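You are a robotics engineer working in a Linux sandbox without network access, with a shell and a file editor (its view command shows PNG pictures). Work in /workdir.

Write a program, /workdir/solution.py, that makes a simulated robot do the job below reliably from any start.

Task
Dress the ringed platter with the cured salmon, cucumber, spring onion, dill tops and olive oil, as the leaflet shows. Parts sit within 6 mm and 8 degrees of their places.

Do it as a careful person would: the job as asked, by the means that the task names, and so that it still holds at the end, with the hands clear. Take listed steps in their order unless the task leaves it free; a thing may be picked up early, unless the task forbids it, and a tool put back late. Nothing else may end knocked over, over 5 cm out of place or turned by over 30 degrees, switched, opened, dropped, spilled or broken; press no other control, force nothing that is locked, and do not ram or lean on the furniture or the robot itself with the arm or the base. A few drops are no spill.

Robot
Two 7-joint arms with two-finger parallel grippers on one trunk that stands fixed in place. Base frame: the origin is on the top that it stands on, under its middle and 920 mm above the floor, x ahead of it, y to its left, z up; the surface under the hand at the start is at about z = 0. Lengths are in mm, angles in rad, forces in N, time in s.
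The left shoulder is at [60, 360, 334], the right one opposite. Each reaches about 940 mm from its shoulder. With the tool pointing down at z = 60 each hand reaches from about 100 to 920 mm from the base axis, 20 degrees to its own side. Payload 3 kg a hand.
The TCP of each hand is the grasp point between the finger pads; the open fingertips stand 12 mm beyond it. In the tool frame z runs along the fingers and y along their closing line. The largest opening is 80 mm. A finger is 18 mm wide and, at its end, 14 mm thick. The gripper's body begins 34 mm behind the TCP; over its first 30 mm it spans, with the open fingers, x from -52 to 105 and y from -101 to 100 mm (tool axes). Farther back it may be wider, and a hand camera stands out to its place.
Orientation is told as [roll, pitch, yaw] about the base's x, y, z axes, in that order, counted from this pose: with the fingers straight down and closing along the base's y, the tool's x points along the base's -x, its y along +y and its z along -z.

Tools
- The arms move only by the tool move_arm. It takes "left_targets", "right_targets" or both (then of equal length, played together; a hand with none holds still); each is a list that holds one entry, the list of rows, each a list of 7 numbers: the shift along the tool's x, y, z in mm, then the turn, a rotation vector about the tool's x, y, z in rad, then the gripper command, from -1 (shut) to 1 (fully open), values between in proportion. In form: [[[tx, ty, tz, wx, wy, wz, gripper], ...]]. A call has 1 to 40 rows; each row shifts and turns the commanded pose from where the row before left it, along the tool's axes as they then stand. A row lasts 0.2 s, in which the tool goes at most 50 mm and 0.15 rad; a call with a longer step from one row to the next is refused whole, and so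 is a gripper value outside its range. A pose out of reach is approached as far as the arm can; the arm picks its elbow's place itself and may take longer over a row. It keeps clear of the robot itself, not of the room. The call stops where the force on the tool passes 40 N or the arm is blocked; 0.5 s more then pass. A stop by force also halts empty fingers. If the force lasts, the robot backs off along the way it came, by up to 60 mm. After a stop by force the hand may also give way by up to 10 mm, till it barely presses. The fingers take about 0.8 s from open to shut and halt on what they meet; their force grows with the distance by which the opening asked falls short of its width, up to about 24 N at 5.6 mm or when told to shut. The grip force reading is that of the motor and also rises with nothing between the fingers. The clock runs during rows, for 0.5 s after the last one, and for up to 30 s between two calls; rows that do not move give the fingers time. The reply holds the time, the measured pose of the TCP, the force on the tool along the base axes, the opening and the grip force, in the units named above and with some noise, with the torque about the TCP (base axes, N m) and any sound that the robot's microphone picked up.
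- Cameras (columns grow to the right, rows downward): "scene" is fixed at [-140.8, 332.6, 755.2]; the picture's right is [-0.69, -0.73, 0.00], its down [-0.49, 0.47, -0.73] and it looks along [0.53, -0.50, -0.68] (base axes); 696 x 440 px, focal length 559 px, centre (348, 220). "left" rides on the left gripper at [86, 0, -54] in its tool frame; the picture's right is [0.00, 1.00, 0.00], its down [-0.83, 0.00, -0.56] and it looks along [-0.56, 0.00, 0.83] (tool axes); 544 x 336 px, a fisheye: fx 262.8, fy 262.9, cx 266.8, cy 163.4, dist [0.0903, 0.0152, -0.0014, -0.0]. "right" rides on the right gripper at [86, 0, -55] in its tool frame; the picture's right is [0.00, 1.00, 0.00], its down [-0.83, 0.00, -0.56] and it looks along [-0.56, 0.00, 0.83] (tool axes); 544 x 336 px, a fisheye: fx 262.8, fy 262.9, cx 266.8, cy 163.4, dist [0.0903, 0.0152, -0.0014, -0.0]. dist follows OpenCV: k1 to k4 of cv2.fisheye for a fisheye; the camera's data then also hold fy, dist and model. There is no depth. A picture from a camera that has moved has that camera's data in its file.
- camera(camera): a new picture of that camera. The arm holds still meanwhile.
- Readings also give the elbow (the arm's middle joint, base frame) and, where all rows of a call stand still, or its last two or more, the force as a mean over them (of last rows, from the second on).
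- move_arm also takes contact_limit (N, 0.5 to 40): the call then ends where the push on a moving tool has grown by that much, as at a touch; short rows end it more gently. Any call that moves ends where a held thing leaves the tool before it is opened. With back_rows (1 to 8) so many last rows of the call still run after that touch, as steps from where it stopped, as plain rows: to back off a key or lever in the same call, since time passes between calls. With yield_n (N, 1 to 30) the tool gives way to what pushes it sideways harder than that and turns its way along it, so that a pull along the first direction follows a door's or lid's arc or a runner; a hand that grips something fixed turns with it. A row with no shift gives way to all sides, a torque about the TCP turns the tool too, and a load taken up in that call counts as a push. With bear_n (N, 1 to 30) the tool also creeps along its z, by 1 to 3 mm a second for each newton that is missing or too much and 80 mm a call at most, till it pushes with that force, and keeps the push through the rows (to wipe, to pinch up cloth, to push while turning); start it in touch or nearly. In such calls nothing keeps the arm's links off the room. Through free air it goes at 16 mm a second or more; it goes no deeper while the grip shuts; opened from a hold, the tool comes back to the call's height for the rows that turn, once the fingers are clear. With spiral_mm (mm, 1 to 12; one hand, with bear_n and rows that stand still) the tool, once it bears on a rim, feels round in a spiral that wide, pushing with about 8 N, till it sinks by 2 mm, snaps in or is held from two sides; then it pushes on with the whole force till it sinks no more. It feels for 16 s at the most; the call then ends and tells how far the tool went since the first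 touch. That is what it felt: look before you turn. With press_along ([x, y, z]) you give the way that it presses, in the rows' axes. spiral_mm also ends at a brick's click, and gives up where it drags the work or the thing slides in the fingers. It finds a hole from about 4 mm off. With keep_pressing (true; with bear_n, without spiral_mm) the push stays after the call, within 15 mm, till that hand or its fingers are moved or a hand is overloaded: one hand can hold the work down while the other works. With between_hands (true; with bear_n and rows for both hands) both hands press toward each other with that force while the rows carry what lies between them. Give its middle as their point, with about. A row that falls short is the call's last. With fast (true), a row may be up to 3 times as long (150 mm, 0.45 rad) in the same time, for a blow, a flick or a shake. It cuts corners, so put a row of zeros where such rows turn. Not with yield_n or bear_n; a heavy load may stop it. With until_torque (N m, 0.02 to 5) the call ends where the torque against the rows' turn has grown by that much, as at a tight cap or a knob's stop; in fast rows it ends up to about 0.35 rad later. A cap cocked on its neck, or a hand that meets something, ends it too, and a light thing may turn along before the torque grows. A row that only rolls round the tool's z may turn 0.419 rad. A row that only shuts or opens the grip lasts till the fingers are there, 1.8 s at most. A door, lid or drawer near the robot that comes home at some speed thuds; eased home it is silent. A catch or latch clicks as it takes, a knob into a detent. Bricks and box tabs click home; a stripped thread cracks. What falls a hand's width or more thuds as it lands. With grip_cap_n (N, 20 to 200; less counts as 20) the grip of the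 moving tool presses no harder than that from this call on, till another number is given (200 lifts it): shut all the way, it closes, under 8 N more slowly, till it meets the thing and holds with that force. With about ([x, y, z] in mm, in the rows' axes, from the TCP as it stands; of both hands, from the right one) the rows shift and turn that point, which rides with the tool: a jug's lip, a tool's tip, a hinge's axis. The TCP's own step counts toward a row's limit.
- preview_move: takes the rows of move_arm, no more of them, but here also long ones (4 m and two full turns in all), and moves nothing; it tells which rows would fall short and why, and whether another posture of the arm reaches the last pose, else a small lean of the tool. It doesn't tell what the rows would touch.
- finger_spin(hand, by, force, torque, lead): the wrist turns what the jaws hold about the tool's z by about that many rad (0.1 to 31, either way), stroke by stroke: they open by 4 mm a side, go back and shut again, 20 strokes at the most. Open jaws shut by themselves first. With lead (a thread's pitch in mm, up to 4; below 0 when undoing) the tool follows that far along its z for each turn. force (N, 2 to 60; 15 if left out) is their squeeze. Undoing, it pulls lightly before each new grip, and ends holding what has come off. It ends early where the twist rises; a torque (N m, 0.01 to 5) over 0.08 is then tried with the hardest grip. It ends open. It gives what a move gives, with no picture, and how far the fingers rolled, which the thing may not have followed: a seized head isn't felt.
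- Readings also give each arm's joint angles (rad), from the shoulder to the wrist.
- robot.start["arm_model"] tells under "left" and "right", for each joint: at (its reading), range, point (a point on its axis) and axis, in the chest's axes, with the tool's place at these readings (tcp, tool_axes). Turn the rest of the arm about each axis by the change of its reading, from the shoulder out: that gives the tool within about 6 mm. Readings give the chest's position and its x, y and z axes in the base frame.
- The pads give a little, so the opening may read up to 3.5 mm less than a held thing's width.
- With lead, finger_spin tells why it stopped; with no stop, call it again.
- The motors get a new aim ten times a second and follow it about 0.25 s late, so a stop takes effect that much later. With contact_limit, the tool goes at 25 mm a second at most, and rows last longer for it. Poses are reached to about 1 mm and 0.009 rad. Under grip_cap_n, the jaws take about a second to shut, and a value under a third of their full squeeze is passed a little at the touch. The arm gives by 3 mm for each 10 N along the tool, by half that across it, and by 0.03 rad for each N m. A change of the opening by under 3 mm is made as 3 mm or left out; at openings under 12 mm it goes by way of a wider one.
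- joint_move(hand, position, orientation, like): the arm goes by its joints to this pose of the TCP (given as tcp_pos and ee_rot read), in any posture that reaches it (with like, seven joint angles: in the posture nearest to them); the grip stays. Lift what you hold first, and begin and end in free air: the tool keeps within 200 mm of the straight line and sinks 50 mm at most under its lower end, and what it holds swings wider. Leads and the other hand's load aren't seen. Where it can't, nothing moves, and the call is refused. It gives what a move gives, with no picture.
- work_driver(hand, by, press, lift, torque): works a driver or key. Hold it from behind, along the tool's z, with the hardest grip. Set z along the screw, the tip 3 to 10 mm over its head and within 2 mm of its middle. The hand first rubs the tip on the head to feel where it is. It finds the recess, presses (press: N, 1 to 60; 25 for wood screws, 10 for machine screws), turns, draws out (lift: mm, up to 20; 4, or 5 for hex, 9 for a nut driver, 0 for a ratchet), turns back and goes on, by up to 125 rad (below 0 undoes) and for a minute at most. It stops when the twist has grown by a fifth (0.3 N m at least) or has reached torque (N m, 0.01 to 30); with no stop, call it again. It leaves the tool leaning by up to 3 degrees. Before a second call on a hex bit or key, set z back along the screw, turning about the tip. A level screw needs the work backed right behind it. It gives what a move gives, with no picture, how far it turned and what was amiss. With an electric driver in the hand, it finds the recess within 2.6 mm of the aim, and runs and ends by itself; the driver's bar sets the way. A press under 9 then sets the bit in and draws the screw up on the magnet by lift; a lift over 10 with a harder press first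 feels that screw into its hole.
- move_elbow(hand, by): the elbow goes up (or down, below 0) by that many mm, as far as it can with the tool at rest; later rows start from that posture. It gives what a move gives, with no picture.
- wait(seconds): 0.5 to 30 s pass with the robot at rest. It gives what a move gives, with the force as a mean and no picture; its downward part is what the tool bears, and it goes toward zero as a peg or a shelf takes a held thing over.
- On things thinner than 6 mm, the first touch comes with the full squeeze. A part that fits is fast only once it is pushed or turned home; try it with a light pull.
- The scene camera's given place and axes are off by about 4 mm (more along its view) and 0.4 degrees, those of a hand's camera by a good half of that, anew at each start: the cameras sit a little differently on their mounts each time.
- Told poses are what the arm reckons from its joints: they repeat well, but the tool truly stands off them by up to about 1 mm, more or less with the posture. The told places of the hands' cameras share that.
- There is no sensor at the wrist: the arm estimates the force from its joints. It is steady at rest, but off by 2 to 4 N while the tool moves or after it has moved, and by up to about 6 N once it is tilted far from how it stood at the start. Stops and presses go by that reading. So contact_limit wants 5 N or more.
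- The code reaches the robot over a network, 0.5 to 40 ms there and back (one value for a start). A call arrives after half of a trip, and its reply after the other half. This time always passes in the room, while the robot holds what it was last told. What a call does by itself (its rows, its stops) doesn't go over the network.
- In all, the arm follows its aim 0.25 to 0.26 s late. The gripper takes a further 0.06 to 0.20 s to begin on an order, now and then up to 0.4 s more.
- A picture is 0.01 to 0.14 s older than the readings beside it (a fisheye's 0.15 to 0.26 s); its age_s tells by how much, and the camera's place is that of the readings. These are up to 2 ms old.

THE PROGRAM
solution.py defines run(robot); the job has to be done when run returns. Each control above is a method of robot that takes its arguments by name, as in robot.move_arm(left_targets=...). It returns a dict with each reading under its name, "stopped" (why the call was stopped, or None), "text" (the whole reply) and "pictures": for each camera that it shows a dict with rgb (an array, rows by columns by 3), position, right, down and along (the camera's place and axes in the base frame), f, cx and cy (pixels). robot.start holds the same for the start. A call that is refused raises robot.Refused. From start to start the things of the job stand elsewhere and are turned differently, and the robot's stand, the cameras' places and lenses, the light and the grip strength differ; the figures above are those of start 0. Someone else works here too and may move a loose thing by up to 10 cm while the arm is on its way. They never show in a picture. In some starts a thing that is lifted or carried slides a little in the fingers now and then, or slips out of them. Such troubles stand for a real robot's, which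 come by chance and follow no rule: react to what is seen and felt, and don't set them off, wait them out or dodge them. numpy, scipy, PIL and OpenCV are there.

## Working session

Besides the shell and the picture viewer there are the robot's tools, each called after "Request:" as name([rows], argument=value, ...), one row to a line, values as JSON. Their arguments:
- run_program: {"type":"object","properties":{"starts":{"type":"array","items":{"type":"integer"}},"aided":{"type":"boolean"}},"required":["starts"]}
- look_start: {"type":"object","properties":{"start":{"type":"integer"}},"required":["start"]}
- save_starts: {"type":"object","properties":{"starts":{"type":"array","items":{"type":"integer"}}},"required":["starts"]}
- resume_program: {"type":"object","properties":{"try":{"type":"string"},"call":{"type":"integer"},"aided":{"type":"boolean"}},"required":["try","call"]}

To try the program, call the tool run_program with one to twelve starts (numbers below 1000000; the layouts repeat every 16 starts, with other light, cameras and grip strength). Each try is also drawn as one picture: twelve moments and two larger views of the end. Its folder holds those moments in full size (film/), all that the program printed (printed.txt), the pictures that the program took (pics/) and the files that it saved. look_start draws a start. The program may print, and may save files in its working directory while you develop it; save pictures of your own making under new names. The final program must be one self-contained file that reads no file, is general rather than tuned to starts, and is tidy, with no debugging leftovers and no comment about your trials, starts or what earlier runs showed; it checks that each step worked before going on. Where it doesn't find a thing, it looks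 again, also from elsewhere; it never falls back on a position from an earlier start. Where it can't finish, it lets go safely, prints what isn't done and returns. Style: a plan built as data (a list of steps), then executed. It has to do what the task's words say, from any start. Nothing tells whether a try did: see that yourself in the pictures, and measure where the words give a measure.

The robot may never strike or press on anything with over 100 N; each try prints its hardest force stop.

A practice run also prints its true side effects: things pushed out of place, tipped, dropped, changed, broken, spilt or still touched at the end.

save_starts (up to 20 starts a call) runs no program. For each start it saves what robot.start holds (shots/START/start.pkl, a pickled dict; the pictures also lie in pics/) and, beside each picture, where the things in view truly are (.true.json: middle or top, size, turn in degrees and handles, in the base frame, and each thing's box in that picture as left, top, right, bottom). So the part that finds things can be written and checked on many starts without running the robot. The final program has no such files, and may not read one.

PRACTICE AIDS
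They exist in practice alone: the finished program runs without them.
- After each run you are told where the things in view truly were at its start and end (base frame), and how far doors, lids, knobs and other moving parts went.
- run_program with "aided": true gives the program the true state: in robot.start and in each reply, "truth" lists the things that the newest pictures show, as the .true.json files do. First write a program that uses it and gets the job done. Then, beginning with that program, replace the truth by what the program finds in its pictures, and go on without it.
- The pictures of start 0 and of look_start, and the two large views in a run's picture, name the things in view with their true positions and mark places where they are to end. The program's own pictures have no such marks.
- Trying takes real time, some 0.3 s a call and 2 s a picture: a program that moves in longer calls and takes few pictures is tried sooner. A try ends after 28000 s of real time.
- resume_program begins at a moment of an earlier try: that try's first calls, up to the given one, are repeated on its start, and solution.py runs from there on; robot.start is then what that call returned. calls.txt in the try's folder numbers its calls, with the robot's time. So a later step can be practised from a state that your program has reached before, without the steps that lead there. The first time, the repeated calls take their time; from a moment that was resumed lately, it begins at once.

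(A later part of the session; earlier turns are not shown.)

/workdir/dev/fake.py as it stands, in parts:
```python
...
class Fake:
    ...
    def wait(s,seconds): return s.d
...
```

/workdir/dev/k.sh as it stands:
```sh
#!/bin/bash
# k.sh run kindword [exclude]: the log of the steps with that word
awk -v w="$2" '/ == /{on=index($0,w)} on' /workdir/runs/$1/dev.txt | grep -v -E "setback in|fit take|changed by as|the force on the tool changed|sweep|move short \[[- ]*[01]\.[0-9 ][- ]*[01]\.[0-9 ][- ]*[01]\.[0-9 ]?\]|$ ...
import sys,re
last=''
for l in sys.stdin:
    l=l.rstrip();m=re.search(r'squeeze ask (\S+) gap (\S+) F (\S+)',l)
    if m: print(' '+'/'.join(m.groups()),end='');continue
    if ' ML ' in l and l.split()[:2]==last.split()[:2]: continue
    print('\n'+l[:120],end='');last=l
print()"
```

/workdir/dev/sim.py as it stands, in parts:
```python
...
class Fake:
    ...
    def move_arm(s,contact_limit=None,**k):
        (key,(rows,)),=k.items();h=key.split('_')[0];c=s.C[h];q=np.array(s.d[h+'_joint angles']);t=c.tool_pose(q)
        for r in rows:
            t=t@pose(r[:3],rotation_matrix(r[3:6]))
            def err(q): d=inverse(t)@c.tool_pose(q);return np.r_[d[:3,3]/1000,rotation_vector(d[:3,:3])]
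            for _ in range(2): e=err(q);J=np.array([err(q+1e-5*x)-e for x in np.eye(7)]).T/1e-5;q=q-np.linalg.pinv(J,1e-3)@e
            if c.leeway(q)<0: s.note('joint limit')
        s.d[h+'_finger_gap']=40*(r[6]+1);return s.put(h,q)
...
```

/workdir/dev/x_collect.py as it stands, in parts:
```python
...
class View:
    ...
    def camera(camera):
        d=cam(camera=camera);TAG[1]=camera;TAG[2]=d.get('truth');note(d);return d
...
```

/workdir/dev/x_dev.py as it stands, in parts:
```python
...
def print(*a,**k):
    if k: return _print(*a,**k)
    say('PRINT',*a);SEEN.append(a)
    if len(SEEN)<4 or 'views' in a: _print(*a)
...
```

```bash
cd /workdir/dev; sed -n 72,120p ../runs/041_start108/dev.txt | cut -c1-210; awk '$0 ~ /[0-9]/' ../runs/041_start108/calls.txt | sed -n 1,3p | cut -c1-200
```

```text
   515 v92 == the salmon roll on ring 1
   528 v95 inspect roll [ 411.7 -269.7   23. ] t0 | err [-0.3  1.3 -0. ] T0 n 16
   528 v95 plan right Seat cost 3.0 lean 0 axis 0 h 31 off 0 w 28.0
   540 v96  fit take moved [ 0.1 -0.4  0. ] 0 deg a0.88 roll [ 411.8 -270.1   23. ] t0 | err [-0.2  0.9 -0. ] T0
   547 v96 squeeze ask 27.6 gap 27.7 F 1.2
   549 v96 squeeze ask 27.1 gap 27.3 F 1.4
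   551 v96 squeeze ask 26.8 gap 27.3 F 1.3
   553 v96 squeeze ask 26.6 gap 26.9 F 2.3
   566 v98  fit measure_load moved [-0.1 -0.   0.3] 0 deg a0.78 roll [ 419.3 -120.    88.7] t0 | err [-0.7 -0.   0.7] T0 [ 0.4 -0.5  0.1] [0.6 0.5 0.8]
   571 v100  fit measure_load moved [0.2 0.3 0.4] 0 deg a0.74 roll [ 418.7 -118.4   59.3] t0 | err [-0.3  0.6  0.3] T0 [ 0.4 -0.7  0. ] [0.6 0.4 0.9]
   576 v100 move short [ 0.1 -0.7 -0.8] F 1.5
   585 v102  fit measure_seated moved [ 1.1 -0.8  0. ] 0 deg a0.61 roll [ 422.8 -119.4   33.7] t0 | err [-0.2 -0.4  0.7] T0 [ 0.5 -0.3  0.2] [0.6 0.5 0.8]
   585 v102 == the salmon roll on ring 3
   603 v105 inspect roll [ 170.3 -268.3   15. ] t0 | err [-0.7 -0.3 -0. ] T0 n 16
   603 v105 plan left Seat cost 4.0 lean -18 axis -18 h 34 off 4 w 28.0
   619 v106  fit take moved [1.1 1.1 0. ] 0 deg a0.85 roll [ 171.4 -267.1   15. ] t0 | err [ 0.4  0.9 -0. ] T0
   623 v106 move short [ 0.8 -0.1  0.4] F 0.1
   625 v106 move short [0.7 2.7 6.3] F 0.1
   629 v106   setback in take the fingers met something on their way to the salmon roll
   629 v106 PRINT the salmon roll on ring 3: the fingers met something on their way to the salmon roll
   629 v106 == the salmon roll on ring 3
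   646 v109 inspect roll [ 507.3 -298.1   15. ] t0 | err [ 0.3 -0.1 -0. ] T0 n 16
   646 v109 plan right Seat cost 3.6 lean 12 axis 12 h 34 off 4 w 28.0
   658 v110  fit take moved [-0.8  0.1  0. ] 0 deg a0.87 roll [ 506.6 -298.    15. ] t0 | err [-0.4 -0.  -0. ] T0
   667 v110 squeeze ask 27.6 gap 27.7 F 0.1
   668 v110 squeeze ask 26.9 gap 26.9 F 0.8
   670 v110 squeeze ask 26.3 gap 26.5 F 1.2
   672 v110 squeeze ask 25.9 gap 26.1 F 1.8
   685 v112  fit measure_load moved [ 1.5 -0.1  0.5] 0 deg a0.76 roll [318.5 -61.   88.9] t0 | err [ 0.5  0.  -0.1] T0 [0.1 0.3 0.2] [0.9 0.3 0.4]
   687 v112 move short [-0.3 -0.3 -0.7] F 2.0
   689 v114  fit measure_load moved [-0.4  0.9  1.1] 0 deg a0.70 roll [315.9 -60.6  59.6] t0 | err [-1.1  1.4  0.6] T0 [0.5 0.2 0. ] [0.8 0.4 0.5]
   701 v114 move short [ 0.8 -0.3  0.1] F 0.1
   704 v116  fit measure_seated moved [ 0.3 -1.1 -0. ] 0 deg a0.64 roll [319.9 -62.2  33.8] t0 | err [-0.1 -1.2  0.8] T0 [0.5 0.2 0.3] [0.8 0.3 0.4]
   704 v116 == the salmon roll on ring 5
   722 v119 inspect roll [ 170.3 -268.3   15. ] t0 | err [-0.7 -0.3 -0. ] T0 n 16
   722 v119 plan left Seat cost 3.6 lean -18 axis -18 h 34 off 4 w 28.0
   738 v120  fit take moved [1.4 0.9 0. ] 0 deg a0.87 roll [ 171.7 -267.4   15. ] t0 | err [ 0.7  0.6 -0. ] T0
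   745 v120 squeeze ask 27.6 gap 27.7 F 0.6
   747 v120 squeeze ask 27.1 gap 26.9 F 0.0
   749 v120 squeeze ask 26.1 gap 26.5 F 1.0
   752 v120 squeeze ask 25.9 gap 26.1 F 0.2
   754 v120 squeeze ask 25.4 gap 25.7 F 1.1
   756 v120   STOP move_arm row 1 (left hand): the held thing left the tool; the commanded p
   756 v120 squeeze ask 25.1 gap 21.1 F 12.8
   762 v120 squeeze ask 25.6 gap 25.7 F 0.7
   764 v120 squeeze ask 25.1 gap 25.4 F 0.9
   766 v120 squeeze ask 24.8 gap 21.8 F 16.5
   768 v120 squeeze ask 25.3 gap 25.7 F 0.7
   770 v120 squeeze ask 25.1 gap 25.7 F 0.3
1 2.7 s joint_move
2 4.5 s joint_move
3 5.5 s wait
```

```bash
cd /workdir/dev; sed -n 120,140p ../runs/041_start108/dev.txt | cut -c1-170; cat > s42.py <<'E'
import glob,re,sys
for f in sorted(glob.glob(f'../runs/{sys.argv[1]}_*/dev.txt')):
    on=False;out=[]
    for l in open(f):
        if ' == ' in l:
            if out: print(f.split('/')[2][-3:],' '.join(out))
            on='salmon' in l;out=[]
        m=re.search(r'squeeze ask (\S+) gap (\S+) F (\S+)',l)
        if on and m: out.append('/'.join(m.groups()))
        m=re.search(r'plan (\w)\w+ (\w+) cost \S+ lean (\S+) axis (\S+) h (\S+) off (\S+)',l)
        if on and m: out.append('['+' '.join(m.groups())+']')
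E
python3 s42.py 041
```

```text
   770 v120 squeeze ask 25.1 gap 25.7 F 0.3
   772 v120 squeeze ask 24.9 gap 25.0 F 1.2
   773 v120 squeeze ask 24.4 gap 21.4 F 16.2
   775 v120 squeeze ask 24.9 gap 25.4 F 0.6
   777 v120 squeeze ask 24.8 gap 24.6 F 0.9
   779 v120 squeeze ask 24.1 gap 24.2 F 1.4
   781 v120 squeeze ask 23.6 gap 24.2 F 1.7
   785 v120 move short [ 0.7 -0.4  0. ] F 1.4
   795 v122  fit measure_load moved [-1.3 -0.8  0.9] 0 deg a0.51 roll [ 312.9 -179.5   88.9] t0 | err [-2.1  0.5  0.9] T0 [ 2.1 -0.2 -0.5] [-0.7 -0.3 -0.5]
   798 v122 move short [-0.   0.3 -1.1] F 1.4
   800 v124  fit measure_load moved [-0.6 -0.7  0.8] 0 deg a0.52 roll [ 313.8 -178.7   59. ] t0 | err [-1.2  0.3  1. ] T0 [ 2.1 -0.3 -0.5] [-0.7 -0.2  0.1]
   813 v126  fit measure_seated moved [-0.3  0.9  0. ] 0 deg a0.59 roll [ 320.4 -177.1   33.5] t0 | err [-0.6  1.9  0.5] T0 [ 2.1 -0.2 -0.5] [-1.  -0.4 -0.3]
   813 v126 == the spring onion brush on ring 2
   834 v129 inspect rush [455.7  48.4  37. ] t0 | err [ 0.7  1.4 -0. ] T0 n 16
   834 v129 plan right Seat cost 0.0 lean -0 axis 0 h 48 off 0 w 12.8
   841 v130  fit take moved [-2.6 -0.2  0. ] 0 deg a0.80 rush [453.2  48.2  37. ] t0 | err [-1.8  1.2 -0. ] T0
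   847 v130 squeeze ask 10.5 gap 11.3 F 2.3
   851 v130 move short [-0.6 -0.5 -0.6] F 2.6
   860 v132  fit measure_load moved [-1.3 -0.1 -1.3] 2 deg a0.72 rush [384.6 -60.6  95.8] t2 | err [-0.4  1.4 -1.2] T0 [ 0.1 -0.   0.3] [0.9 0.9 0.9]
   864 v134  fit measure_load moved [-0.2 -0.4  2.3] 1 deg a0.82 rush [385.8 -61.3  77.9] t2 | err [-0.2  0.7  0.9] T2 [ 0.4 -0.   0.3] [0.8 0.9 1. ]
   869 v136  fit measure_load moved [-0.6 -0.   0.2] 1 deg a0.83 rush [385.5 -61.   62. ] t1 | err [-0.5  0.   1. ] T1 [ 0.6 -0.  -0. ] [0.8 1.  1.1]
102 [r Seat 54 54 34 4] 27.6/27.7/0.4 27.1/27.0/1.1 26.4/26.2/0.9 25.6/26.2/2.7
102 [r Seat 0 -0 31 0] 27.6/27.7/1.1 27.1/27.4/1.2 26.8/26.6/0.1 25.9/25.8/2.1
102 [r Seat 0 0 31 0] 27.6/27.7/0.9 27.1/27.0/1.1 26.4/26.6/1.6
107 [r Seat 0 0 31 0] 27.6/28.1/1.4 27.4/27.5/1.3 26.9/25.6/2.4
107 [r Seat -18 -18 34 4] 27.6/26.5/2.7
107 [r StopoverTrue 42 -48 23 4] 27.6/27.5/0.9 26.9/27.1/1.5 26.6/26.2/2.3 [r Seat -0 -0 31 0] 27.6/26.0/2.5
108 [r Seat 0 0 31 0] 27.6/27.7/1.2 27.1/27.3/1.4 26.8/27.3/1.3 26.6/26.9/2.3
108 [l Seat -18 -18 34 4]
108 [r Seat 12 12 34 4] 27.6/27.7/0.1 26.9/26.9/0.8 26.3/26.5/1.2 25.9/26.1/1.8
108 [l Seat -18 -18 34 4] 27.6/27.7/0.6 27.1/26.9/0.0 26.1/26.5/1.0 25.9/26.1/0.2 25.4/25.7/1.1 25.1/21.1/12.8 25.6/25.7/0.7 25.1/25.4/0.9 24.8/21.8/16.5 25.3/25.7/0.7 25.1/25.7/0.3 24.9/25.0/1.2 24.4/21.4/16.2 24.9/25.4/0.6 24.8/24.6/0.9 24.1/24.2/1.4 23.6/24.2/1.7
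111 [r Seat 0 0 31 0] 27.6/27.7/1.0 27.1/27.3/1.2 26.8/26.9/1.2 26.3/26.9/1.7
111 [r Seat 0 0 31 0] 27.6/28.1/1.7
111 [l Seat -12 -12 34 4] 27.6/24.6/15.0 28.1/28.5/0.8 27.9/28.1/1.6
113 [l Seat -12 -12 34 4] 27.6/27.7/1.2 27.1/26.9/0.1 26.1/26.5/1.4 25.9/26.1/2.4
113 [l Seat -12 -12 34 4] 27.6/27.3/0.6 26.8/26.5/0.5 25.9/26.1/1.6
113 [r Seat 36 36 34 0] 27.6/26.5/2.5
115 [r Seat 0 0 31 0] 27.6/27.7/1.1 27.1/27.7/0.1 26.9/27.7/3.1
115 [r Seat 0 -0 31 0] 27.6/27.7/1.6
115 [r Seat 36 36 34 0] 27.6/26.1/2.6
115 [r Seat -12 -12 34 4] 27.6/27.7/1.6
117 [r Seat 0 0 31 0] 27.6/27.6/1.0 27.1/26.9/0.6 26.3/26.4/2.3
117 [l Seat -0 -0 31 0] 27.6/26.4/2.6
117 [l Seat -12 -12 34 4] 27.6/27.8/0.9 27.2/27.1/0.9 26.6/26.9/2.2
120 [r Seat 0 0 31 0] 27.6/28.1/1.5 27.4/27.3/1.6
120 [r Seat 0 0 31 0] 27.6/27.8/0.1 27.1/27.0/0.9 26.4/26.4/1.0 25.8/25.8/0.0 25.1/25.2/1.6
120 [r Seat -14 -36 34 0] 27.6/27.8/0.8 27.2/27.3/1.7
122 [r Seat 0 0 31 0] 27.6/28.1/0.9 27.4/27.4/1.2 26.8/27.0/1.9
122 [l Seat -0 0 31 0] 27.6/28.1/1.0 27.4/27.4/0.8 26.8/26.6/0.0 25.9/25.9/0.9 25.3/25.2/1.5 24.6/24.8/1.8
122 [r Seat 0 0 31 0] 27.6/24.5/19.3 28.1/28.1/0.1 27.4/27.4/0.9 26.8/25.6/3.3
129 [l Seat -12 -12 34 4] 27.6/27.7/1.2 27.1/27.3/1.6
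129 [l Seat -12 -12 34 4] 27.6/27.7/0.6 27.1/27.1/0.6 26.6/26.7/0.9 26.1/22.7/1.3 22.1/22.7/7.2 22.6/23.5/3.9
129 [r Seat -12 -12 34 4] 27.6/28.1/0.1 27.4/27.5/1.1 26.9/27.5/1.6
t98 [r Seat -0 0 31 0] 27.6/26.0/2.2
t98 [l Seat 0 -0 31 0] 27.6/27.7/0.9 27.1/26.9/1.1 26.3/26.3/2.0
t98 [r StopoverTrue 42 -48 23 4] 27.6/26.3/2.8 [r Seat 0 0 31 0] 27.6/26.4/2.4
t99 [r Seat 0 0 31 0]
t99 [r Seat -0 0 31 0] 27.6/27.8/1.5 27.2/26.0/2.1
t99 [l Seat -30 -30 34 0] 27.6/26.3/2.1
t99 [r Seat 0 -0 31 0] 27.6/27.8/1.1 27.2/25.7/2.0
```

```bash
cd /workdir; printf 'def run(robot):\n    robot.wait(seconds=0.5)\n' > solution.py; awk '$2>736 && $2<790' runs/041_start108/calls.txt | cut -c1-60 | tr '\n' ';'
```

```text
554 736.6 s joint_move;555 737.6 s wait;556 737.7 s camera;557 738.4 s move_arm;558 740.5 s move_arm;559 741.4 s move_arm;560 743.1 s move_arm;561 743.8 s move_arm;562 744.7 s move_arm;563 745.6 s move_arm;564 747.4 s move_arm;565 748.3 s move_arm;566 749.2 s move_arm;567 750.1 s move_arm;568 751.7 s move_arm;569 752.8 s move_arm;570 753.9 s move_arm;571 754.8 s move_arm;572 756.0 s move_arm;573 756.7 s move_arm;574 762.2 s move_arm;575 763.3 s move_arm;576 764.2 s move_arm;577 765.1 s move_arm;578 766.1 s move_arm;579 767.0 s move_arm;580 767.9 s move_arm;581 768.8 s move_arm;582 769.7 s move_arm;583 770.6 s move_arm;584 771.5 s move_arm;585 772.4 s move_arm;586 773.4 s move_arm;587 774.3 s move_arm;588 775.4 s move_arm;589 776.3 s move_arm;590 777.2 s move_arm;591 778.1 s move_arm;592 779.0 s move_arm;593 779.9 s move_arm;594 780.9 s move_arm;595 784.0 s move_arm;596 784.7 s move_arm;597 786.3 s joint_move;598 787.7 s joint_move;
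```

Request:
resume_program(try="041_start108", call=577, aided=true)

```text
start 108: the program ran to its end; ended at 756 s after 1 calls; force stops 0; side effects: none; picture: runs/042_start108/film.png
truly, at the start (base frame, mm): ringed platter middle [350.0, -120.0, 7.0], turned -90.0 degrees; cucumber cup middle [200.0, 109.0, 21.0], turned -49.0 degrees; salmon roll middle [507.0, -298.0, 15.0], turned 121.0 degrees; dill top middle [516.0, 168.0, 6.0], turned 99.0 degrees; cucumber ribbon curl middle [380.0, 63.0, 14.0], turned -10.0 degrees; spring onion brush middle [462.0, 175.0, 37.0], turned -93.0 degrees; cucumber cup middle [173.0, -143.0, 13.0], turned -145.0 degrees; salmon roll middle [171.0, -268.0, 15.0], turned -4.0 degrees; dill top middle [516.0, -126.0, 6.0], turned 144.0 degrees; cucumber ribbon curl middle [299.0, 79.0, 22.0], turned 3.0 degrees; spring onion brush middle [458.0, 111.0, 37.0], turned -93.0 degrees; cucumber cup middle [287.0, 150.0, 21.0], turned 56.0 degrees; salmon roll middle [412.0, -271.0, 23.0], turned 45.0 degrees; dill top middle [384.0, 148.0, 6.0], turned -38.0 degrees; cucumber ribbon curl middle [189.0, -61.0, 14.0], turned 24.0 degrees; spring onion brush middle [455.0, 47.0, 37.0], turned -93.0 degrees
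truly, at the end (base frame, mm): ringed platter middle [350.0, -120.0, 7.0], turned -90.0 degrees; cucumber cup middle [319.0, -61.0, 22.0], turned -66.0 degrees; salmon roll middle [320.0, -61.0, 33.0], turned 149.0 degrees; dill top middle [516.0, 168.0, 6.0], turned 99.0 degrees; cucumber ribbon curl middle [385.0, -62.0, 23.0], turned 29.0 degrees; spring onion brush middle [462.0, 175.0, 37.0], turned -93.0 degrees; cucumber cup middle [421.0, -120.0, 22.0], turned -32.0 degrees; salmon roll middle [170.0, -268.0, 15.0], turned 0.0 degrees; dill top middle [516.0, -126.0, 6.0], turned 144.0 degrees; cucumber ribbon curl middle [385.0, -178.0, 23.0], turned -58.0 degrees; spring onion brush middle [458.0, 111.0, 37.0], turned -93.0 degrees; cucumber cup middle [315.0, -179.0, 22.0], turned 11.0 degrees; salmon roll middle [423.0, -118.0, 33.0], turned 65.0 degrees; dill top middle [384.0, 148.0, 6.0], turned -38.0 degrees; cucumber ribbon curl middle [282.0, -120.0, 23.0], turned -6.0 degrees; spring onion brush middle [455.0, 47.0, 37.0], turned -93.0 degrees
```

Request:
resume_program(try="041_start108", call=584, aided=true)

```text
start 108: the program ran to its end; ended at 763 s after 1 calls; force stops 0; side effects: bites roll1 is still touched; picture: runs/043_start108/film.png
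truly, at the start (base frame, mm): ringed platter middle [350.0, -120.0, 7.0], turned -90.0 degrees; cucumber cup middle [200.0, 109.0, 21.0], turned -49.0 degrees; salmon roll middle [507.0, -298.0, 15.0], turned 121.0 degrees; dill top middle [516.0, 168.0, 6.0], turned 99.0 degrees; cucumber ribbon curl middle [380.0, 63.0, 14.0], turned -10.0 degrees; spring onion brush middle [462.0, 175.0, 37.0], turned -93.0 degrees; cucumber cup middle [173.0, -143.0, 13.0], turned -145.0 degrees; salmon roll middle [171.0, -268.0, 15.0], turned -4.0 degrees; dill top middle [516.0, -126.0, 6.0], turned 144.0 degrees; cucumber ribbon curl middle [299.0, 79.0, 22.0], turned 3.0 degrees; spring onion brush middle [458.0, 111.0, 37.0], turned -93.0 degrees; cucumber cup middle [287.0, 150.0, 21.0], turned 56.0 degrees; salmon roll middle [412.0, -271.0, 23.0], turned 45.0 degrees; dill top middle [384.0, 148.0, 6.0], turned -38.0 degrees; cucumber ribbon curl middle [189.0, -61.0, 14.0], turned 24.0 degrees; spring onion brush middle [455.0, 47.0, 37.0], turned -93.0 degrees
truly, at the end (base frame, mm): ringed platter middle [350.0, -120.0, 7.0], turned -90.0 degrees; cucumber cup middle [319.0, -61.0, 22.0], turned -66.0 degrees; salmon roll middle [320.0, -61.0, 33.0], turned 149.0 degrees; dill top middle [516.0, 168.0, 6.0], turned 99.0 degrees; cucumber ribbon curl middle [385.0, -62.0, 23.0], turned 29.0 degrees; spring onion brush middle [462.0, 175.0, 37.0], turned -93.0 degrees; cucumber cup middle [421.0, -120.0, 22.0], turned -32.0 degrees; salmon roll middle [170.0, -268.0, 15.0], turned 0.0 degrees; dill top middle [516.0, -126.0, 6.0], turned 144.0 degrees; cucumber ribbon curl middle [385.0, -178.0, 23.0], turned -58.0 degrees; spring onion brush middle [458.0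, 111.0, 37.0], turned -93.0 degrees; cucumber cup middle [315.0, -179.0, 22.0], turned 11.0 degrees; salmon roll middle [423.0, -118.0, 33.0], turned 65.0 degrees; dill top middle [384.0, 148.0, 6.0], turned -38.0 degrees; cucumber ribbon curl middle [282.0, -120.0, 23.0], turned -6.0 degrees; spring onion brush middle [455.0, 47.0, 37.0], turned -93.0 degrees
```

```bash
cd /workdir/dev; for r in 037 036 035 034; do python3 s42.py $r 2>/dev/null | grep -E "/(1[0-9]|2[0-9]|[7-9])\.[0-9]( |$)" | cut -c1-200; done
```

```text
110 [r Seat 6 6 31 0] 26.7/25.2/17.9
111 [r Seat 0 -0 31 0] 26.7/22.6/12.0
111 [r Seat 0 0 31 0] 26.7/25.4/17.7
111 [r Seat 0 0 31 0] 26.7/25.7/18.8
111 [r Seat -6 -6 31 0] 26.7/26.9/7.0
t80 [l StopoverFalse 50 140 14 15] 30.2/30.0/0.0 29.0/28.9/7.0
t82 [r Seat 0 0 31 0] 26.7/22.5/13.7
t82 [r Seat 0 0 31 0] 26.7/22.7/14.2
t82 [l StopoverTrue 42 -48 23 4] 26.7/26.8/7.5 [l Seat -0 0 31 0] 26.7/27.2/1.3 26.5/27.0/1.3 26.3/26.8/2.5
```

Request:
resume_program(try="041_start108", call=587)

```text
start 108: the program ran to its end; ended at 765 s after 1 calls; force stops 0; side effects: none; picture: runs/044_start108/film.png
truly, at the start (base frame, mm): ringed platter middle [350.0, -120.0, 7.0], turned -90.0 degrees; cucumber cup middle [200.0, 109.0, 21.0], turned -49.0 degrees; salmon roll middle [507.0, -298.0, 15.0], turned 121.0 degrees; dill top middle [516.0, 168.0, 6.0], turned 99.0 degrees; cucumber ribbon curl middle [380.0, 63.0, 14.0], turned -10.0 degrees; spring onion brush middle [462.0, 175.0, 37.0], turned -93.0 degrees; cucumber cup middle [173.0, -143.0, 13.0], turned -145.0 degrees; salmon roll middle [171.0, -268.0, 15.0], turned -4.0 degrees; dill top middle [516.0, -126.0, 6.0], turned 144.0 degrees; cucumber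 ribbon curl middle [299.0, 79.0, 22.0], turned 3.0 degrees; spring onion brush middle [458.0, 111.0, 37.0], turned -93.0 degrees; cucumber cup middle [287.0, 150.0, 21.0], turned 56.0 degrees; salmon roll middle [412.0, -271.0, 23.0], turned 45.0 degrees; dill top middle [384.0, 148.0, 6.0], turned -38.0 degrees; cucumber ribbon curl middle [189.0, -61.0, 14.0], turned 24.0 degrees; spring onion brush middle [455.0, 47.0, 37.0], turned -93.0 degrees
truly, at the end (base frame, mm): ringed platter middle [350.0, -120.0, 7.0], turned -90.0 degrees; cucumber cup middle [319.0, -61.0, 22.0], turned -66.0 degrees; salmon roll middle [320.0, -61.0, 33.0], turned 149.0 degrees; dill top middle [516.0, 168.0, 6.0], turned 99.0 degrees; cucumber ribbon curl middle [385.0, -62.0, 23.0], turned 29.0 degrees; spring onion brush middle [462.0, 175.0, 37.0], turned -93.0 degrees; cucumber cup middle [421.0, -120.0, 22.0], turned -32.0 degrees; salmon roll middle [170.0, -268.0, 15.0], turned 0.0 degrees; dill top middle [516.0, -126.0, 6.0], turned 144.0 degrees; cucumber ribbon curl middle [385.0, -178.0, 23.0], turned -58.0 degrees; spring onion brush middle [458.0, 111.0, 37.0], turned -93.0 degrees; cucumber cup middle [315.0, -179.0, 22.0], turned 11.0 degrees; salmon roll middle [423.0, -118.0, 33.0], turned 65.0 degrees; dill top middle [384.0, 148.0, 6.0], turned -38.0 degrees; cucumber ribbon curl middle [282.0, -120.0, 23.0], turned -6.0 degrees; spring onion brush middle [455.0, 47.0, 37.0], turned -93.0 degrees
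```

```bash
cd /workdir/dev; ./k.sh 041_start108 "dill top on ring 5" " ML " | cut -c1-200 | head -70; tail -1 ../runs/041_start108/calls.txt;  awk '$2>808 && $2<816' ../runs/041_start108/calls.txt | cut -c1-60 | tr '\n' ';'
```

```text
v330 == the dill top on ring 5
v333 inspect top [516.7 170.3 9.9] t77 | err [0.7 2.3 3.9] T78
v333 plan left Seat cost 2.4 lean 35 axis -42 h 58 off 4 w 32.8 31.5/32.0/0.0 31.2/31.2/0.1 30.4/30.8/1.6 30.2/30.4/1.6 29.8/30.4/2.3 29.6/30.4/2.2 29.4/30.4/2.2 29.2/30.4/2.2 29.1/30.4/1.8
v334 STOP move_arm row 1 (left hand): the held thing left the tool; the commanded p 28.9/29.2/1.4 28.6/30.0/3.2
v336 ML [-0.5 -0.5 -2.3] 2 deg a0.92 top [319.3 -176.1 107.4] t2 | err [2.3 -1.1 1.4] T2
v338 ML [1.1 -0.3 -0.1] 1 deg a0.89 top [320.4 -177.1 92.3] t1 | err [2.4 -1.1 1.3] T0
v344 TRIAL B 338 2 l 30/3 push 2.8 T2 31.5/32.0/0.3 31.3/31.2/0.5 30.6/31.2/0.2 30.4/30.4/1.1 29.8/30.4/1.7 29.6/30.4/2.0 29.4/30.0/2.1 29.2/30.0/2.3 29.1/30.0/2.7 28.9/30.0/2.4 28.7/29.6/4.4
v347 ML [1.1 -0.5 -0.2] 2 deg a0.88 top [317.9 -178.2 92.4] t2 | err [2.9 -1.2 1.4] T2
v353 TRIAL E 347 2 l 30/4 push 2.1 T0 31.5/31.6/0.1 30.9/30.8/0.3 30.2/30.4/1.6 29.8/30.4/2.0 29.6/30.0/2.2 29.4/30.0/2.5 29.2/30.0/2.3 29.1/30.0/2.3 28.9/30.0/2.7 28.7/29.6/4.2
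v356 ML [0.7 -0.9 -0. ] 2 deg a0.89 top [318.2 -178.2 92.4] t2 | err [2.2 -1.2 1.4] T2
v362 TRIAL H 356 2 l 30/4 push 1.9 T1 31.5/32.0/0.1 31.2/30.8/0.1 30.1/30.4/1.1 29.8/30.4/1.2 29.6/30.4/2.0 29.4/30.4/2.5 29.2/30.4/2.0 29.1/30.4/2.2
v362 STOP move_arm row 1 (left hand): the held thing left the tool; the commanded p 28.9/28.1/21.1 29.4/30.0/2.6 29.2/30.0/2.8 29.0/30.4/2.3 28.8/30.0/4.4
v365 ML [0.4 -0.9 0.2] 1 deg a0.89 top [318.2 -178.9 92.5] t1 | err [2.2 -0.9 0.5] T2
v371 TRIAL I 365 2 l 30/4 push 1.3 T1 31.5/32.0/0.1 31.2/30.8/0.9 30.2/30.8/1.6 30.1/30.4/2.0 29.8/30.4/1.9 29.6/30.4/2.8 29.4/30.4/2.6 29.2/30.4/2.1 29.1/30.0/2.3 28.9/30.0/2.8 28.7/29.6/3.8
v374 ML [0.5 -0.8 -0.4] 2 deg a0.89 top [318. -178.4 92.5] t2 | err [3. -1.4 1.5] T3
v380 TRIAL G 374 2 l 30/3 push 2.2 T1 31.5/31.6/0.1 30.9/30.8/0.4 30.2/30.4/2.1 29.8/30.4/1.5 29.6/30.0/2.5 29.4/30.0/2.3 29.2/30.0/2.7 29.1/30.0/2.4 28.9/30.4/2.7 28.7/30.0/4.2
v383 ML [0.9 -1.1 -0. ] 1 deg a0.89 top [318.3 -179. 92.9] t1 | err [3.3 -1. 0.9] T1
v389 TRIAL A 383 2 l 30/4 push 2.0 T2 31.5/31.6/0.0 30.9/30.8/0.3 30.2/30.4/1.5 29.8/30.0/2.0 29.4/30.0/1.9 29.2/30.0/1.9 29.1/30.0/2.6 28.9/30.0/2.8 28.7/30.0/2.8 28.5/29.6/2.8 28.3/29.6/4.4
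v392 ML [0.7 -0.2 0.3] 3 deg a0.88 top [317.7 -178.5 93.4] t3 | err [-0.3 -0.5 0.4] T8
v394 ML [0.7 -0.1 0.5] 1 deg a0.88 top [318.5 -177.4 92.6] t0 | err [0.5 -0.4 1.6] T7
v394 move short [0.4 -0.6 2.7] F 4.4
v400 TRIAL C 394 2 l 30/4 push 3.0 T6 31.5/31.6/0.0 30.9/30.8/0.5 30.2/30.4/1.2 29.8/30.4/2.0 29.6/30.4/2.1 29.4/30.4/2.5 29.2/30.4/2.7 29.1/30.0/2.6 28.9/30.0/2.2 28.7/30.0/4.4
v403 ML [-0.4 -1.1 0.3] 2 deg a0.89 top [316.5 -178.1 92.6] t2 | err [2.5 -1.1 0.6] T5
v409 TRIAL D 403 2 l 30/4 push 1.6 T2
v412 PRINT 412 views 3579 s
2399 2602.8 s joint_move
618 809.1 s move_arm;619 809.8 s move_arm;620 810.9 s move_arm;621 811.9 s wait;622 812.0 s camera;623 813.0 s wait;624 813.0 s camera;
```

Request:
resume_program(try="041_start108", call=624)

```text
start 108: the program ran to its end; ended at 804 s after 1 calls; force stops 0; side effects: none; picture: runs/045_start108/film.png
truly, at the start (base frame, mm): ringed platter middle [350.0, -120.0, 7.0], turned -90.0 degrees; cucumber cup middle [200.0, 109.0, 21.0], turned -49.0 degrees; salmon roll middle [507.0, -298.0, 15.0], turned 121.0 degrees; dill top middle [516.0, 168.0, 6.0], turned 99.0 degrees; cucumber ribbon curl middle [380.0, 63.0, 14.0], turned -10.0 degrees; spring onion brush middle [462.0, 175.0, 37.0], turned -93.0 degrees; cucumber cup middle [173.0, -143.0, 13.0], turned -145.0 degrees; salmon roll middle [171.0, -268.0, 15.0], turned -4.0 degrees; dill top middle [516.0, -126.0, 6.0], turned 144.0 degrees; cucumber ribbon curl middle [299.0, 79.0, 22.0], turned 3.0 degrees; spring onion brush middle [458.0, 111.0, 37.0], turned -93.0 degrees; cucumber cup middle [287.0, 150.0, 21.0], turned 56.0 degrees; salmon roll middle [412.0, -271.0, 23.0], turned 45.0 degrees; dill top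 middle [384.0, 148.0, 6.0], turned -38.0 degrees; cucumber ribbon curl middle [189.0, -61.0, 14.0], turned 24.0 degrees; spring onion brush middle [455.0, 47.0, 37.0], turned -93.0 degrees
truly, at the end (base frame, mm): ringed platter middle [350.0, -120.0, 7.0], turned -90.0 degrees; cucumber cup middle [319.0, -61.0, 22.0], turned -66.0 degrees; salmon roll middle [320.0, -61.0, 33.0], turned 149.0 degrees; dill top middle [516.0, 168.0, 6.0], turned 99.0 degrees; cucumber ribbon curl middle [385.0, -62.0, 23.0], turned 29.0 degrees; spring onion brush middle [462.0, 175.0, 37.0], turned -93.0 degrees; cucumber cup middle [421.0, -120.0, 22.0], turned -32.0 degrees; salmon roll middle [320.0, -179.0, 33.0], turned 74.0 degrees; dill top middle [516.0, -126.0, 6.0], turned 144.0 degrees; cucumber ribbon curl middle [385.0, -178.0, 23.0], turned -58.0 degrees; spring onion brush middle [458.0, 111.0, 37.0], turned -93.0 degrees; cucumber cup middle [318.0, -180.0, 22.0], turned 11.0 degrees; salmon roll middle [423.0, -118.0, 33.0], turned 65.0 degrees; dill top middle [384.0, 148.0, 6.0], turned -38.0 degrees; cucumber ribbon curl middle [282.0, -120.0, 23.0], turned -6.0 degrees; spring onion brush middle [455.0, 47.0, 37.0], turned -93.0 degrees
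```

```bash
cd /workdir; grep -l grip_cap runs/*/solution.py | head -20 | tr '\n' ' '; cat > solution.py <<'E'
def run(robot):
    def g(gap,n=1,**k):
        r=robot.move_arm(left_targets=[[[0,0,0,0,0,0,gap/40-1]]*n],**k)
        print(r['time'],gap,r['left_finger_gap'],r['left_grip_force'],r['stopped'])
    def w(s):
        r=robot.wait(seconds=s);print(' w',r['left_finger_gap'],r['left_grip_force'])
    g(36,grip_cap_n=20)
    g(24.5)
    w(.5);w(.5);w(3)
    g(40)
E
```

```text
runs/016_start3/solution.py 
```

Request:
resume_program(try="041_start108", call=561)

```text
start 108: the program ran to its end; ended at 748 s after 6 calls; force stops 0; side effects: none; picture: runs/046_start108/film.png
truly, at the start (base frame, mm): ringed platter middle [350.0, -120.0, 7.0], turned -90.0 degrees; cucumber cup middle [200.0, 109.0, 21.0], turned -49.0 degrees; salmon roll middle [507.0, -298.0, 15.0], turned 121.0 degrees; dill top middle [516.0, 168.0, 6.0], turned 99.0 degrees; cucumber ribbon curl middle [380.0, 63.0, 14.0], turned -10.0 degrees; spring onion brush middle [462.0, 175.0, 37.0], turned -93.0 degrees; cucumber cup middle [173.0, -143.0, 13.0], turned -145.0 degrees; salmon roll middle [171.0, -268.0, 15.0], turned -4.0 degrees; dill top middle [516.0, -126.0, 6.0], turned 144.0 degrees; cucumber ribbon curl middle [299.0, 79.0, 22.0], turned 3.0 degrees; spring onion brush middle [458.0, 111.0, 37.0], turned -93.0 degrees; cucumber cup middle [287.0, 150.0, 21.0], turned 56.0 degrees; salmon roll middle [412.0, -271.0, 23.0], turned 45.0 degrees; dill top middle [384.0, 148.0, 6.0], turned -38.0 degrees; cucumber ribbon curl middle [189.0, -61.0, 14.0], turned 24.0 degrees; spring onion brush middle [455.0, 47.0, 37.0], turned -93.0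 degrees
truly, at the end (base frame, mm): ringed platter middle [350.0, -120.0, 7.0], turned -90.0 degrees; cucumber cup middle [319.0, -61.0, 22.0], turned -66.0 degrees; salmon roll middle [320.0, -61.0, 33.0], turned 149.0 degrees; dill top middle [516.0, 168.0, 6.0], turned 99.0 degrees; cucumber ribbon curl middle [385.0, -62.0, 23.0], turned 29.0 degrees; spring onion brush middle [462.0, 175.0, 37.0], turned -93.0 degrees; cucumber cup middle [421.0, -120.0, 22.0], turned -32.0 degrees; salmon roll middle [170.0, -268.0, 15.0], turned -3.0 degrees; dill top middle [516.0, -126.0, 6.0], turned 144.0 degrees; cucumber ribbon curl middle [385.0, -178.0, 23.0], turned -58.0 degrees; spring onion brush middle [458.0, 111.0, 37.0], turned -93.0 degrees; cucumber cup middle [315.0, -179.0, 22.0], turned 11.0 degrees; salmon roll middle [423.0, -118.0, 33.0], turned 65.0 degrees; dill top middle [384.0, 148.0, 6.0], turned -38.0 degrees; cucumber ribbon curl middle [282.0, -120.0, 23.0], turned -6.0 degrees; spring onion brush middle [455.0, 47.0, 37.0], turned -93.0 degrees
740.7 36 35.1 0.1 None
741.6 24.5 25.7 3.1 None
 w 25.7 2.2
 w 25.7 1.9
 w 25.7 2.4
748.1 40 39.8 0.1 None
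```

```bash
cd /workdir; grep -n -B12 -A12 grip_cap runs/016_start3/solution.py | cut -c1-170 | head -60; cut -c1-200 runs/016_start3/printed.txt | head -40; ls runs | sed -E 's/_start.*//' | uniq -c | tr -s ' \n' ' '
```

```text
1-def run(robot):
2-    side='right'
3-    def g(rows,**k):
4-        d=robot.move_arm(**{side+'_targets':[[[0,0,dz,0,0,0,x/40-1] for dz,x in rows]]},**k)
5-        print(d[side+'_finger_gap'],d[side+'_grip_force'],'LEFT' if d['stopped'] else '',end=' | ');return d
6-    def o(x=36):
7-        robot.move_arm(**{side+'_targets':[[[0,0,0,0,0,0,x/40-1]]]})
8-    def w():
9-        d=robot.wait(seconds=1.5);print('w',d['right_finger_gap'],d['right_grip_force'],end=' || ')
10-    a=25
11-    for name,rows,k in (('moving',[(-.3,a),(.3,a)],{}),('moving6',[(-.3,a),(.3,a)]*3,{}),
12-                        ('ramp',[(.05*(-1)**i,x) for i,x in enumerate([33,31,30,29,28,27.5,27,26.5,26,25.5,25,25])],{}),
13:                        ('cap',[(0,a)],dict(grip_cap_n=20))):
14-        print(name,end=': ')
15-        for i in range(4):
16-            g(rows,**k);w();o()
17-        print()
moving: 24.1 3.9 LEFT | w 24.1 4.0 || 24.1 3.8 LEFT | w 24.1 3.7 || 24.5 3.4 LEFT | w 24.5 4.0 || 25.2 2.3  | w 25.2 2.4 || 
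moving6: 24.1 3.9 LEFT | w 24.1 3.6 || 24.1 4.0 LEFT | w 24.1 3.7 || 24.5 3.0 LEFT | w 24.5 3.5 || 25.2 1.9  | w 25.2 2.7 || 
ramp: 24.8 2.3 LEFT | w 24.8 3.0 || 24.8 3.0  | w 24.8 2.5 || 24.8 2.8  | w 24.8 3.5 || 25.2 2.3  | w 25.2 2.9 || 
cap: 24.1 4.4  | w 24.1 4.4 || 25.2 0.0  | w 25.2 0.1 || 26.2 0.1  | w 26.2 0.1 || 26.2 0.1  | w 26.2 0.0 || 
 1 003 1 004 1 005 1 006 1 007 1 008 2 009 10 010 2 011 3 012 1 013 1 014 1 015 1 016 1 017 4 018 1 019 1 020 1 021 1 022 1 023 1 024 1 025 8 026 1 027 1 028 1 029 8 030 4 031 5 032 10 033 11 034 6 035 12 036 12 037 1 038 1 039 1 040 12 041 1 042 1 043 1 044 1 045 1 046 
```

```bash
cd /workdir; cat > solution.py <<'E'
def run(robot):
    def g(gap,n=1,p=True,**k):
        r=robot.move_arm(left_targets=[[[0,0,0,0,0,0,gap/40-1]]*n],**k)
        if p: print(gap,r['left_finger_gap'],r['left_grip_force'],'LEFT' if r['stopped'] else '',end=' ')
    def w(s):
        r=robot.wait(seconds=s);print('w',r['left_finger_gap'],r['left_grip_force'],end=' | ')
    g(36,grip_cap_n=20)
    for a in (26,25,24,23,22,20,0):
        g(a);w(.5);w(2);g(38,p=False);print()
    g(40)
E
```

```text
(no output)
```

Request:
resume_program(try="041_start108", call=561)

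```text
start 108: the program ran to its end; ended at 781 s after 30 calls; force stops 0; side effects: bites roll1 broken; picture: runs/047_start108/film.png
truly, at the start (base frame, mm): ringed platter middle [350.0, -120.0, 7.0], turned -90.0 degrees; cucumber cup middle [200.0, 109.0, 21.0], turned -49.0 degrees; salmon roll middle [507.0, -298.0, 15.0], turned 121.0 degrees; dill top middle [516.0, 168.0, 6.0], turned 99.0 degrees; cucumber ribbon curl middle [380.0, 63.0, 14.0], turned -10.0 degrees; spring onion brush middle [462.0, 175.0, 37.0], turned -93.0 degrees; cucumber cup middle [173.0, -143.0, 13.0], turned -145.0 degrees; salmon roll middle [171.0, -268.0, 15.0], turned -4.0 degrees; dill top middle [516.0, -126.0, 6.0], turned 144.0 degrees; cucumber ribbon curl middle [299.0, 79.0, 22.0], turned 3.0 degrees; spring onion brush middle [458.0, 111.0, 37.0], turned -93.0 degrees; cucumber cup middle [287.0, 150.0, 21.0], turned 56.0 degrees; salmon roll middle [412.0, -271.0, 23.0], turned 45.0 degrees; dill top middle [384.0, 148.0, 6.0], turned -38.0 degrees; cucumber ribbon curl middle [189.0, -61.0, 14.0], turned 24.0 degrees; spring onion brush middle [455.0, 47.0, 37.0], turned -93.0 degrees
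truly, at the end (base frame, mm): ringed platter middle [350.0, -120.0, 7.0], turned -90.0 degrees; cucumber cup middle [319.0, -61.0, 22.0], turned -66.0 degrees; salmon roll middle [320.0, -61.0, 33.0], turned 149.0 degrees; dill top middle [516.0, 168.0, 6.0], turned 99.0 degrees; cucumber ribbon curl middle [385.0, -62.0, 23.0], turned 29.0 degrees; spring onion brush middle [462.0, 175.0, 37.0], turned -93.0 degrees; cucumber cup middle [421.0, -120.0, 22.0], turned -32.0 degrees; salmon roll middle [169.0, -269.0, 15.0], turned 0.0 degrees; dill top middle [516.0, -126.0, 6.0], turned 144.0 degrees; cucumber ribbon curl middle [385.0, -178.0, 23.0], turned -58.0 degrees; spring onion brush middle [458.0, 111.0, 37.0], turned -93.0 degrees; cucumber cup middle [315.0, -179.0, 22.0], turned 11.0 degrees; salmon roll middle [423.0, -118.0, 33.0], turned 65.0 degrees; dill top middle [384.0, 148.0, 6.0], turned -38.0 degrees; cucumber ribbon curl middle [282.0, -120.0, 23.0], turned -6.0 degrees; spring onion brush middle [455.0, 47.0, 37.0], turned -93.0 degrees
36 35.1 0.1  26 26.5 2.2  w 26.1 1.5 | w 26.1 1.2 | 
25 25.7 1.9  w 25.7 1.8 | w 25.7 1.8 | 
24 25.0 2.6  w 25.0 3.3 | w 25.0 3.3 | 
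23 24.6 3.2  w 24.6 3.4 | w 24.6 4.0 | 
22 24.2 6.2  w 23.8 5.5 | w 23.8 5.3 | 
20 22.6 8.3  w 22.6 8.7 | w 22.6 8.0 | 
0 21.8 16.3  w 17.9 18.3 | w 16.8 15.3 | 
40 41.0 0.1
```

```bash
cd /workdir; cat > solution.py <<'E'
def run(robot):
    def g(gap,n=1,p=True,**k):
        r=robot.move_arm(left_targets=[[[0,0,0,0,0,0,gap/40-1]]*n],**k)
        if p: print(gap,r['left_finger_gap'],r['left_grip_force'],'LEFT' if r['stopped'] else '',end=' ')
    def w(s):
        r=robot.wait(seconds=s);print('w',r['left_finger_gap'],r['left_grip_force'],end=' | ')
    for cap in (20,199,200):
        print('cap',cap);g(36,p=False,grip_cap_n=cap)
        for a in (26,25.5,25,24.5,24,23.5,23,22,23,24,25):
            g(a);w(.5);g(a+11,p=False)
        print()
    g(40)
E
```

```text
(no output)
```

Request:
resume_program(try="041_start108", call=561)

```text
start 108: the program ran to its end; ended at 839 s after 103 calls; force stops 0; side effects: bites roll1 broken; picture: runs/048_start108/film.png
truly, at the start (base frame, mm): ringed platter middle [350.0, -120.0, 7.0], turned -90.0 degrees; cucumber cup middle [200.0, 109.0, 21.0], turned -49.0 degrees; salmon roll middle [507.0, -298.0, 15.0], turned 121.0 degrees; dill top middle [516.0, 168.0, 6.0], turned 99.0 degrees; cucumber ribbon curl middle [380.0, 63.0, 14.0], turned -10.0 degrees; spring onion brush middle [462.0, 175.0, 37.0], turned -93.0 degrees; cucumber cup middle [173.0, -143.0, 13.0], turned -145.0 degrees; salmon roll middle [171.0, -268.0, 15.0], turned -4.0 degrees; dill top middle [516.0, -126.0, 6.0], turned 144.0 degrees; cucumber ribbon curl middle [299.0, 79.0, 22.0], turned 3.0 degrees; spring onion brush middle [458.0, 111.0, 37.0], turned -93.0 degrees; cucumber cup middle [287.0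, 150.0, 21.0], turned 56.0 degrees; salmon roll middle [412.0, -271.0, 23.0], turned 45.0 degrees; dill top middle [384.0, 148.0, 6.0], turned -38.0 degrees; cucumber ribbon curl middle [189.0, -61.0, 14.0], turned 24.0 degrees; spring onion brush middle [455.0, 47.0, 37.0], turned -93.0 degrees
truly, at the end (base frame, mm): ringed platter middle [350.0, -120.0, 7.0], turned -90.0 degrees; cucumber cup middle [319.0, -61.0, 22.0], turned -66.0 degrees; salmon roll middle [320.0, -61.0, 33.0], turned 149.0 degrees; dill top middle [516.0, 168.0, 6.0], turned 99.0 degrees; cucumber ribbon curl middle [385.0, -62.0, 23.0], turned 29.0 degrees; spring onion brush middle [462.0, 175.0, 37.0], turned -93.0 degrees; cucumber cup middle [421.0, -120.0, 22.0], turned -32.0 degrees; salmon roll middle [171.0, -267.0, 15.0], turned 0.0 degrees; dill top middle [516.0, -126.0, 6.0], turned 144.0 degrees; cucumber ribbon curl middle [385.0, -178.0, 23.0], turned -58.0 degrees; spring onion brush middle [458.0, 111.0, 37.0], turned -93.0 degrees; cucumber cup middle [315.0, -179.0, 22.0], turned 11.0 degrees; salmon roll middle [423.0, -118.0, 33.0], turned 65.0 degrees; dill top middle [384.0, 148.0, 6.0], turned -38.0 degrees; cucumber ribbon curl middle [282.0, -120.0, 23.0], turned -6.0 degrees; spring onion brush middle [455.0, 47.0, 37.0], turned -93.0 degrees
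cap 20
26 26.5 2.2  w 26.1 1.5 | 25.5 26.1 2.4  w 26.1 1.5 | 25 26.1 2.6  w 25.7 2.1 | 24.5 25.7 2.9  w 25.7 2.5 | 24 25.4 1.9  w 25.0 2.4 | 23.5 24.2 3.9  w 24.6 3.5 | 23 24.2 4.2  w 24.2 4.3 | 22 23.8 5.9  w 23.4 5.7 | 23 24.6 4.1  w 24.2 3.9 | 24 25.4 3.0  w 20.7 15.7 | 25 25.0 0.9  w 25.0 0.5 | 
cap 199
26 26.1 0.1  w 26.1 0.1 | 25.5 26.1 0.0  w 26.1 0.1 | 25 25.0 0.3  w 25.0 0.1 | 24.5 24.6 1.3  w 24.6 1.0 | 24 20.7 15.3  w 24.2 1.2 | 23.5 23.8 1.6  w 23.8 1.4 | 23 23.4 1.8  w 23.0 1.6 | 22 23.0 2.1  w 23.0 1.7 | 23 23.8 2.1  w 23.4 1.0 | 24 24.2 1.0  w 23.8 0.7 | 25 25.0 0.0  w 25.0 0.0 | 
cap 200
26 25.7 0.1  w 25.7 0.0 | 25.5 25.7 0.0  w 25.7 0.1 | 25 25.0 0.1  w 25.0 0.0 | 24.5 25.0 0.0  w 25.0 0.1 | 24 24.2 0.6  w 24.2 0.9 | 23.5 23.8 0.9  w 23.8 0.8 | 23 23.4 2.2  w 23.4 1.7 | 22 23.0 2.1  w 19.1 15.7 | 23 23.0 1.0  w 23.0 1.3 | 24 24.2 0.1  w 24.2 0.1 | 25 25.4 0.1  w 25.4 0.0 | 
40 40.2 0.1
```

```bash
cd /workdir/dev; for w in "oil" "cup" "curl" "onion"; do echo "== $w"; sed "s/'salmon' in l/'$w' in l/" s42.py > /tmp/s.py; python3 /tmp/s.py 041 | sed -E 's/\[[^]]*\]//g' | tr -s ' ' | tr '\n' ';' | cut -c1-1300; echo; done
```

```text
== oil
102 45.0/48.6/19.0;107 32.2/31.9/0.0 31.1/31.1/0.2 30.4/30.0/0.1 29.2/29.0/0.1 28.2/27.9/0.1 27.1/27.1/0.0 26.4/26.0/0.0 25.2/25.0/0.0 24.2/23.9/0.1;107 45.0/48.5/21.8;108 45.0/48.4/18.7;111 45.0/48.0/6.4;113 45.0/48.8/18.5;115 45.0/48.0/18.2;117 45.0/47.5/18.6;120 45.0/48.4/19.7;122 ;122 45.0/48.6/18.8;129 45.0/48.5/20.6;129 45.0/48.1/20.5;t98 45.0/48.0/23.4;t99 45.0/47.8/18.0;

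== cup
102 ;102 43.0/44.5/5.3;102 43.0/44.5/4.0;102 ;102 43.0/44.5/4.8;107 43.0/44.1/5.2;107 43.0/44.7/10.9;107 43.0/44.5/10.3;108 43.0/44.9/4.3;108 43.0/45.6/6.2;108 43.0/45.2/6.0;111 43.0/44.9/4.5;111 43.0/45.2/6.1;111 43.0/45.2/6.3;113 43.0/44.9/8.3;113 43.0/44.5/7.8;113 43.0/44.9/9.5;115 43.0/43.3/2.8;115 43.0/44.9/10.1;115 43.0/44.9/9.1;117 43.0/45.1/7.3;117 43.0/45.1/8.7;117 43.0/44.4/5.9;120 43.0/44.9/8.6;120 43.0/44.7/6.0;120 43.0/44.7/9.3;122 43.0/45.0/8.0;122 43.0/45.0/9.1;122 43.0/44.3/5.0;129 43.0/44.3/5.0;129 43.0/45.1/8.1;129 43.0/45.1/8.6;t98 43.0/44.5/14.1;t98 ;t98 43.0/44.9/12.6;t98 43.0/44.5/7.4;t99 43.0/44.7/6.3;t99 43.0/44.7/9.2;t99 43.0/45.0/10.2;

== curl
102 40.7/42.2/6.3;102 40.7/42.9/11.7;102 40.7/42.6/11.1;102 40.7/41.8/7.1;107 40.7/42.6/13.3;107 40.7/43.0/14.6;107 40.7/42.6/12.6;108 40.7/42.9/7.2;108 40.7/42.9/6.3;108 40.7/43.7/8.2;111 40.7/43.3/6.3;111 40.7/43.3/5.8;111 40.7/42.9/3.7;113 40.7/43.3/13.9;113 40.7/41.7/6.9;113 40.7/42.1/4.9;113 40.7/42.1/8.5;115 ;115 40.7/41.7/7.1;115 40.7/42.5/12.3;117 40.7/43.4/11.6;117 40.7/43.2/14.4;117 40.7/43.0/7.0;120 40.7/43.2/12.2;120 40.7/42.9/8.7;120 40.7/43.2/11.4;122 40.7/42.8/10.5;122 40.7/42.5/8.5;122 40.7/43.2/11.8;129 ;129 40.7/42.2/6.8;129 40.7/43.3/10.2;129 40.7/43.9/11.3;t98 40.7/42.9/18.7;t98 40.7/42.1/13.5;t98 40.7/42.0/13.1;t99 40.7/43.4/14.8;t99 40.7/42.4/11.0;t99 40.7/42.1/10.7;

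== onion
102 10.5/11.8/5.4;102 10.5/11.8/12.8;102 10.5/11.8/13.8;107 10.5/11.3/17.0;107 10.5/11.3/16.7;107 10.5/11.1/3.4;108 10.5/11.3/2.3;108 10.5/10.9/10.4;108 10.5/11.3/11.2;111 10.5/12.1/2.8;111 10.5/11.3/9.9;111 10.5/11.7/3.8;113 10.5/11.7/4.4;113 10.5/11.3/13.8;113 10.5/11.7/4.1;115 10.5/11.7/13.4;115 10.5/11.7/4.6;117 10.5/11.8/4.9;117 10.5/12.0/6.7;117 10.5/11.5/16.9;120 10.5/11.3/14.8;120 10.5/11.6/4.1;120 10.5/11.3/3.1;122 10.5/11.5/3.6;122 10.5/12.2/4.2;122 10.5/11.9/12.2;129 10.5/11.3/2.6;129 10.5/11.5/2.6;129 10.5/11.5/9.3;t98 10.5/11.7/18.4;t98 10.5/11.8/5.8;t98 10.5/11.8/5.9;t99 10.5/12.0/5.4;t99 10.5/11.7/14.6;t99 10.5/11.4/15.5;
```

```bash
cd /workdir; cat > solution.py <<'E'
import time
def run(robot):
    def g(gap,dz=0,**k):
        return robot.move_arm(left_targets=[[[0,0,dz,0,0,0,gap/40-1]]],**k)
    r=robot.preview_move(left_targets=[[[0,0,0,0,0,0,0]]]);has='left_finger_gap' in r;print(has)
    def s():
        return robot.preview_move(left_targets=[[[0,0,0,0,0,0,0]]]) if has else robot.camera(camera='left')
    for i in range(7):
        t0=g(70)['time'];r=g(25.5,.3*(-1)**i);out=[]
        for k in range(14):
            out.append(f"{r['left_finger_gap']}/{r['left_grip_force']}");time.sleep(.03);r=s()
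        print(' '.join(out),'%.1f'%(r['time']-t0))
    g(40)
E
```

```text
(no output)
```

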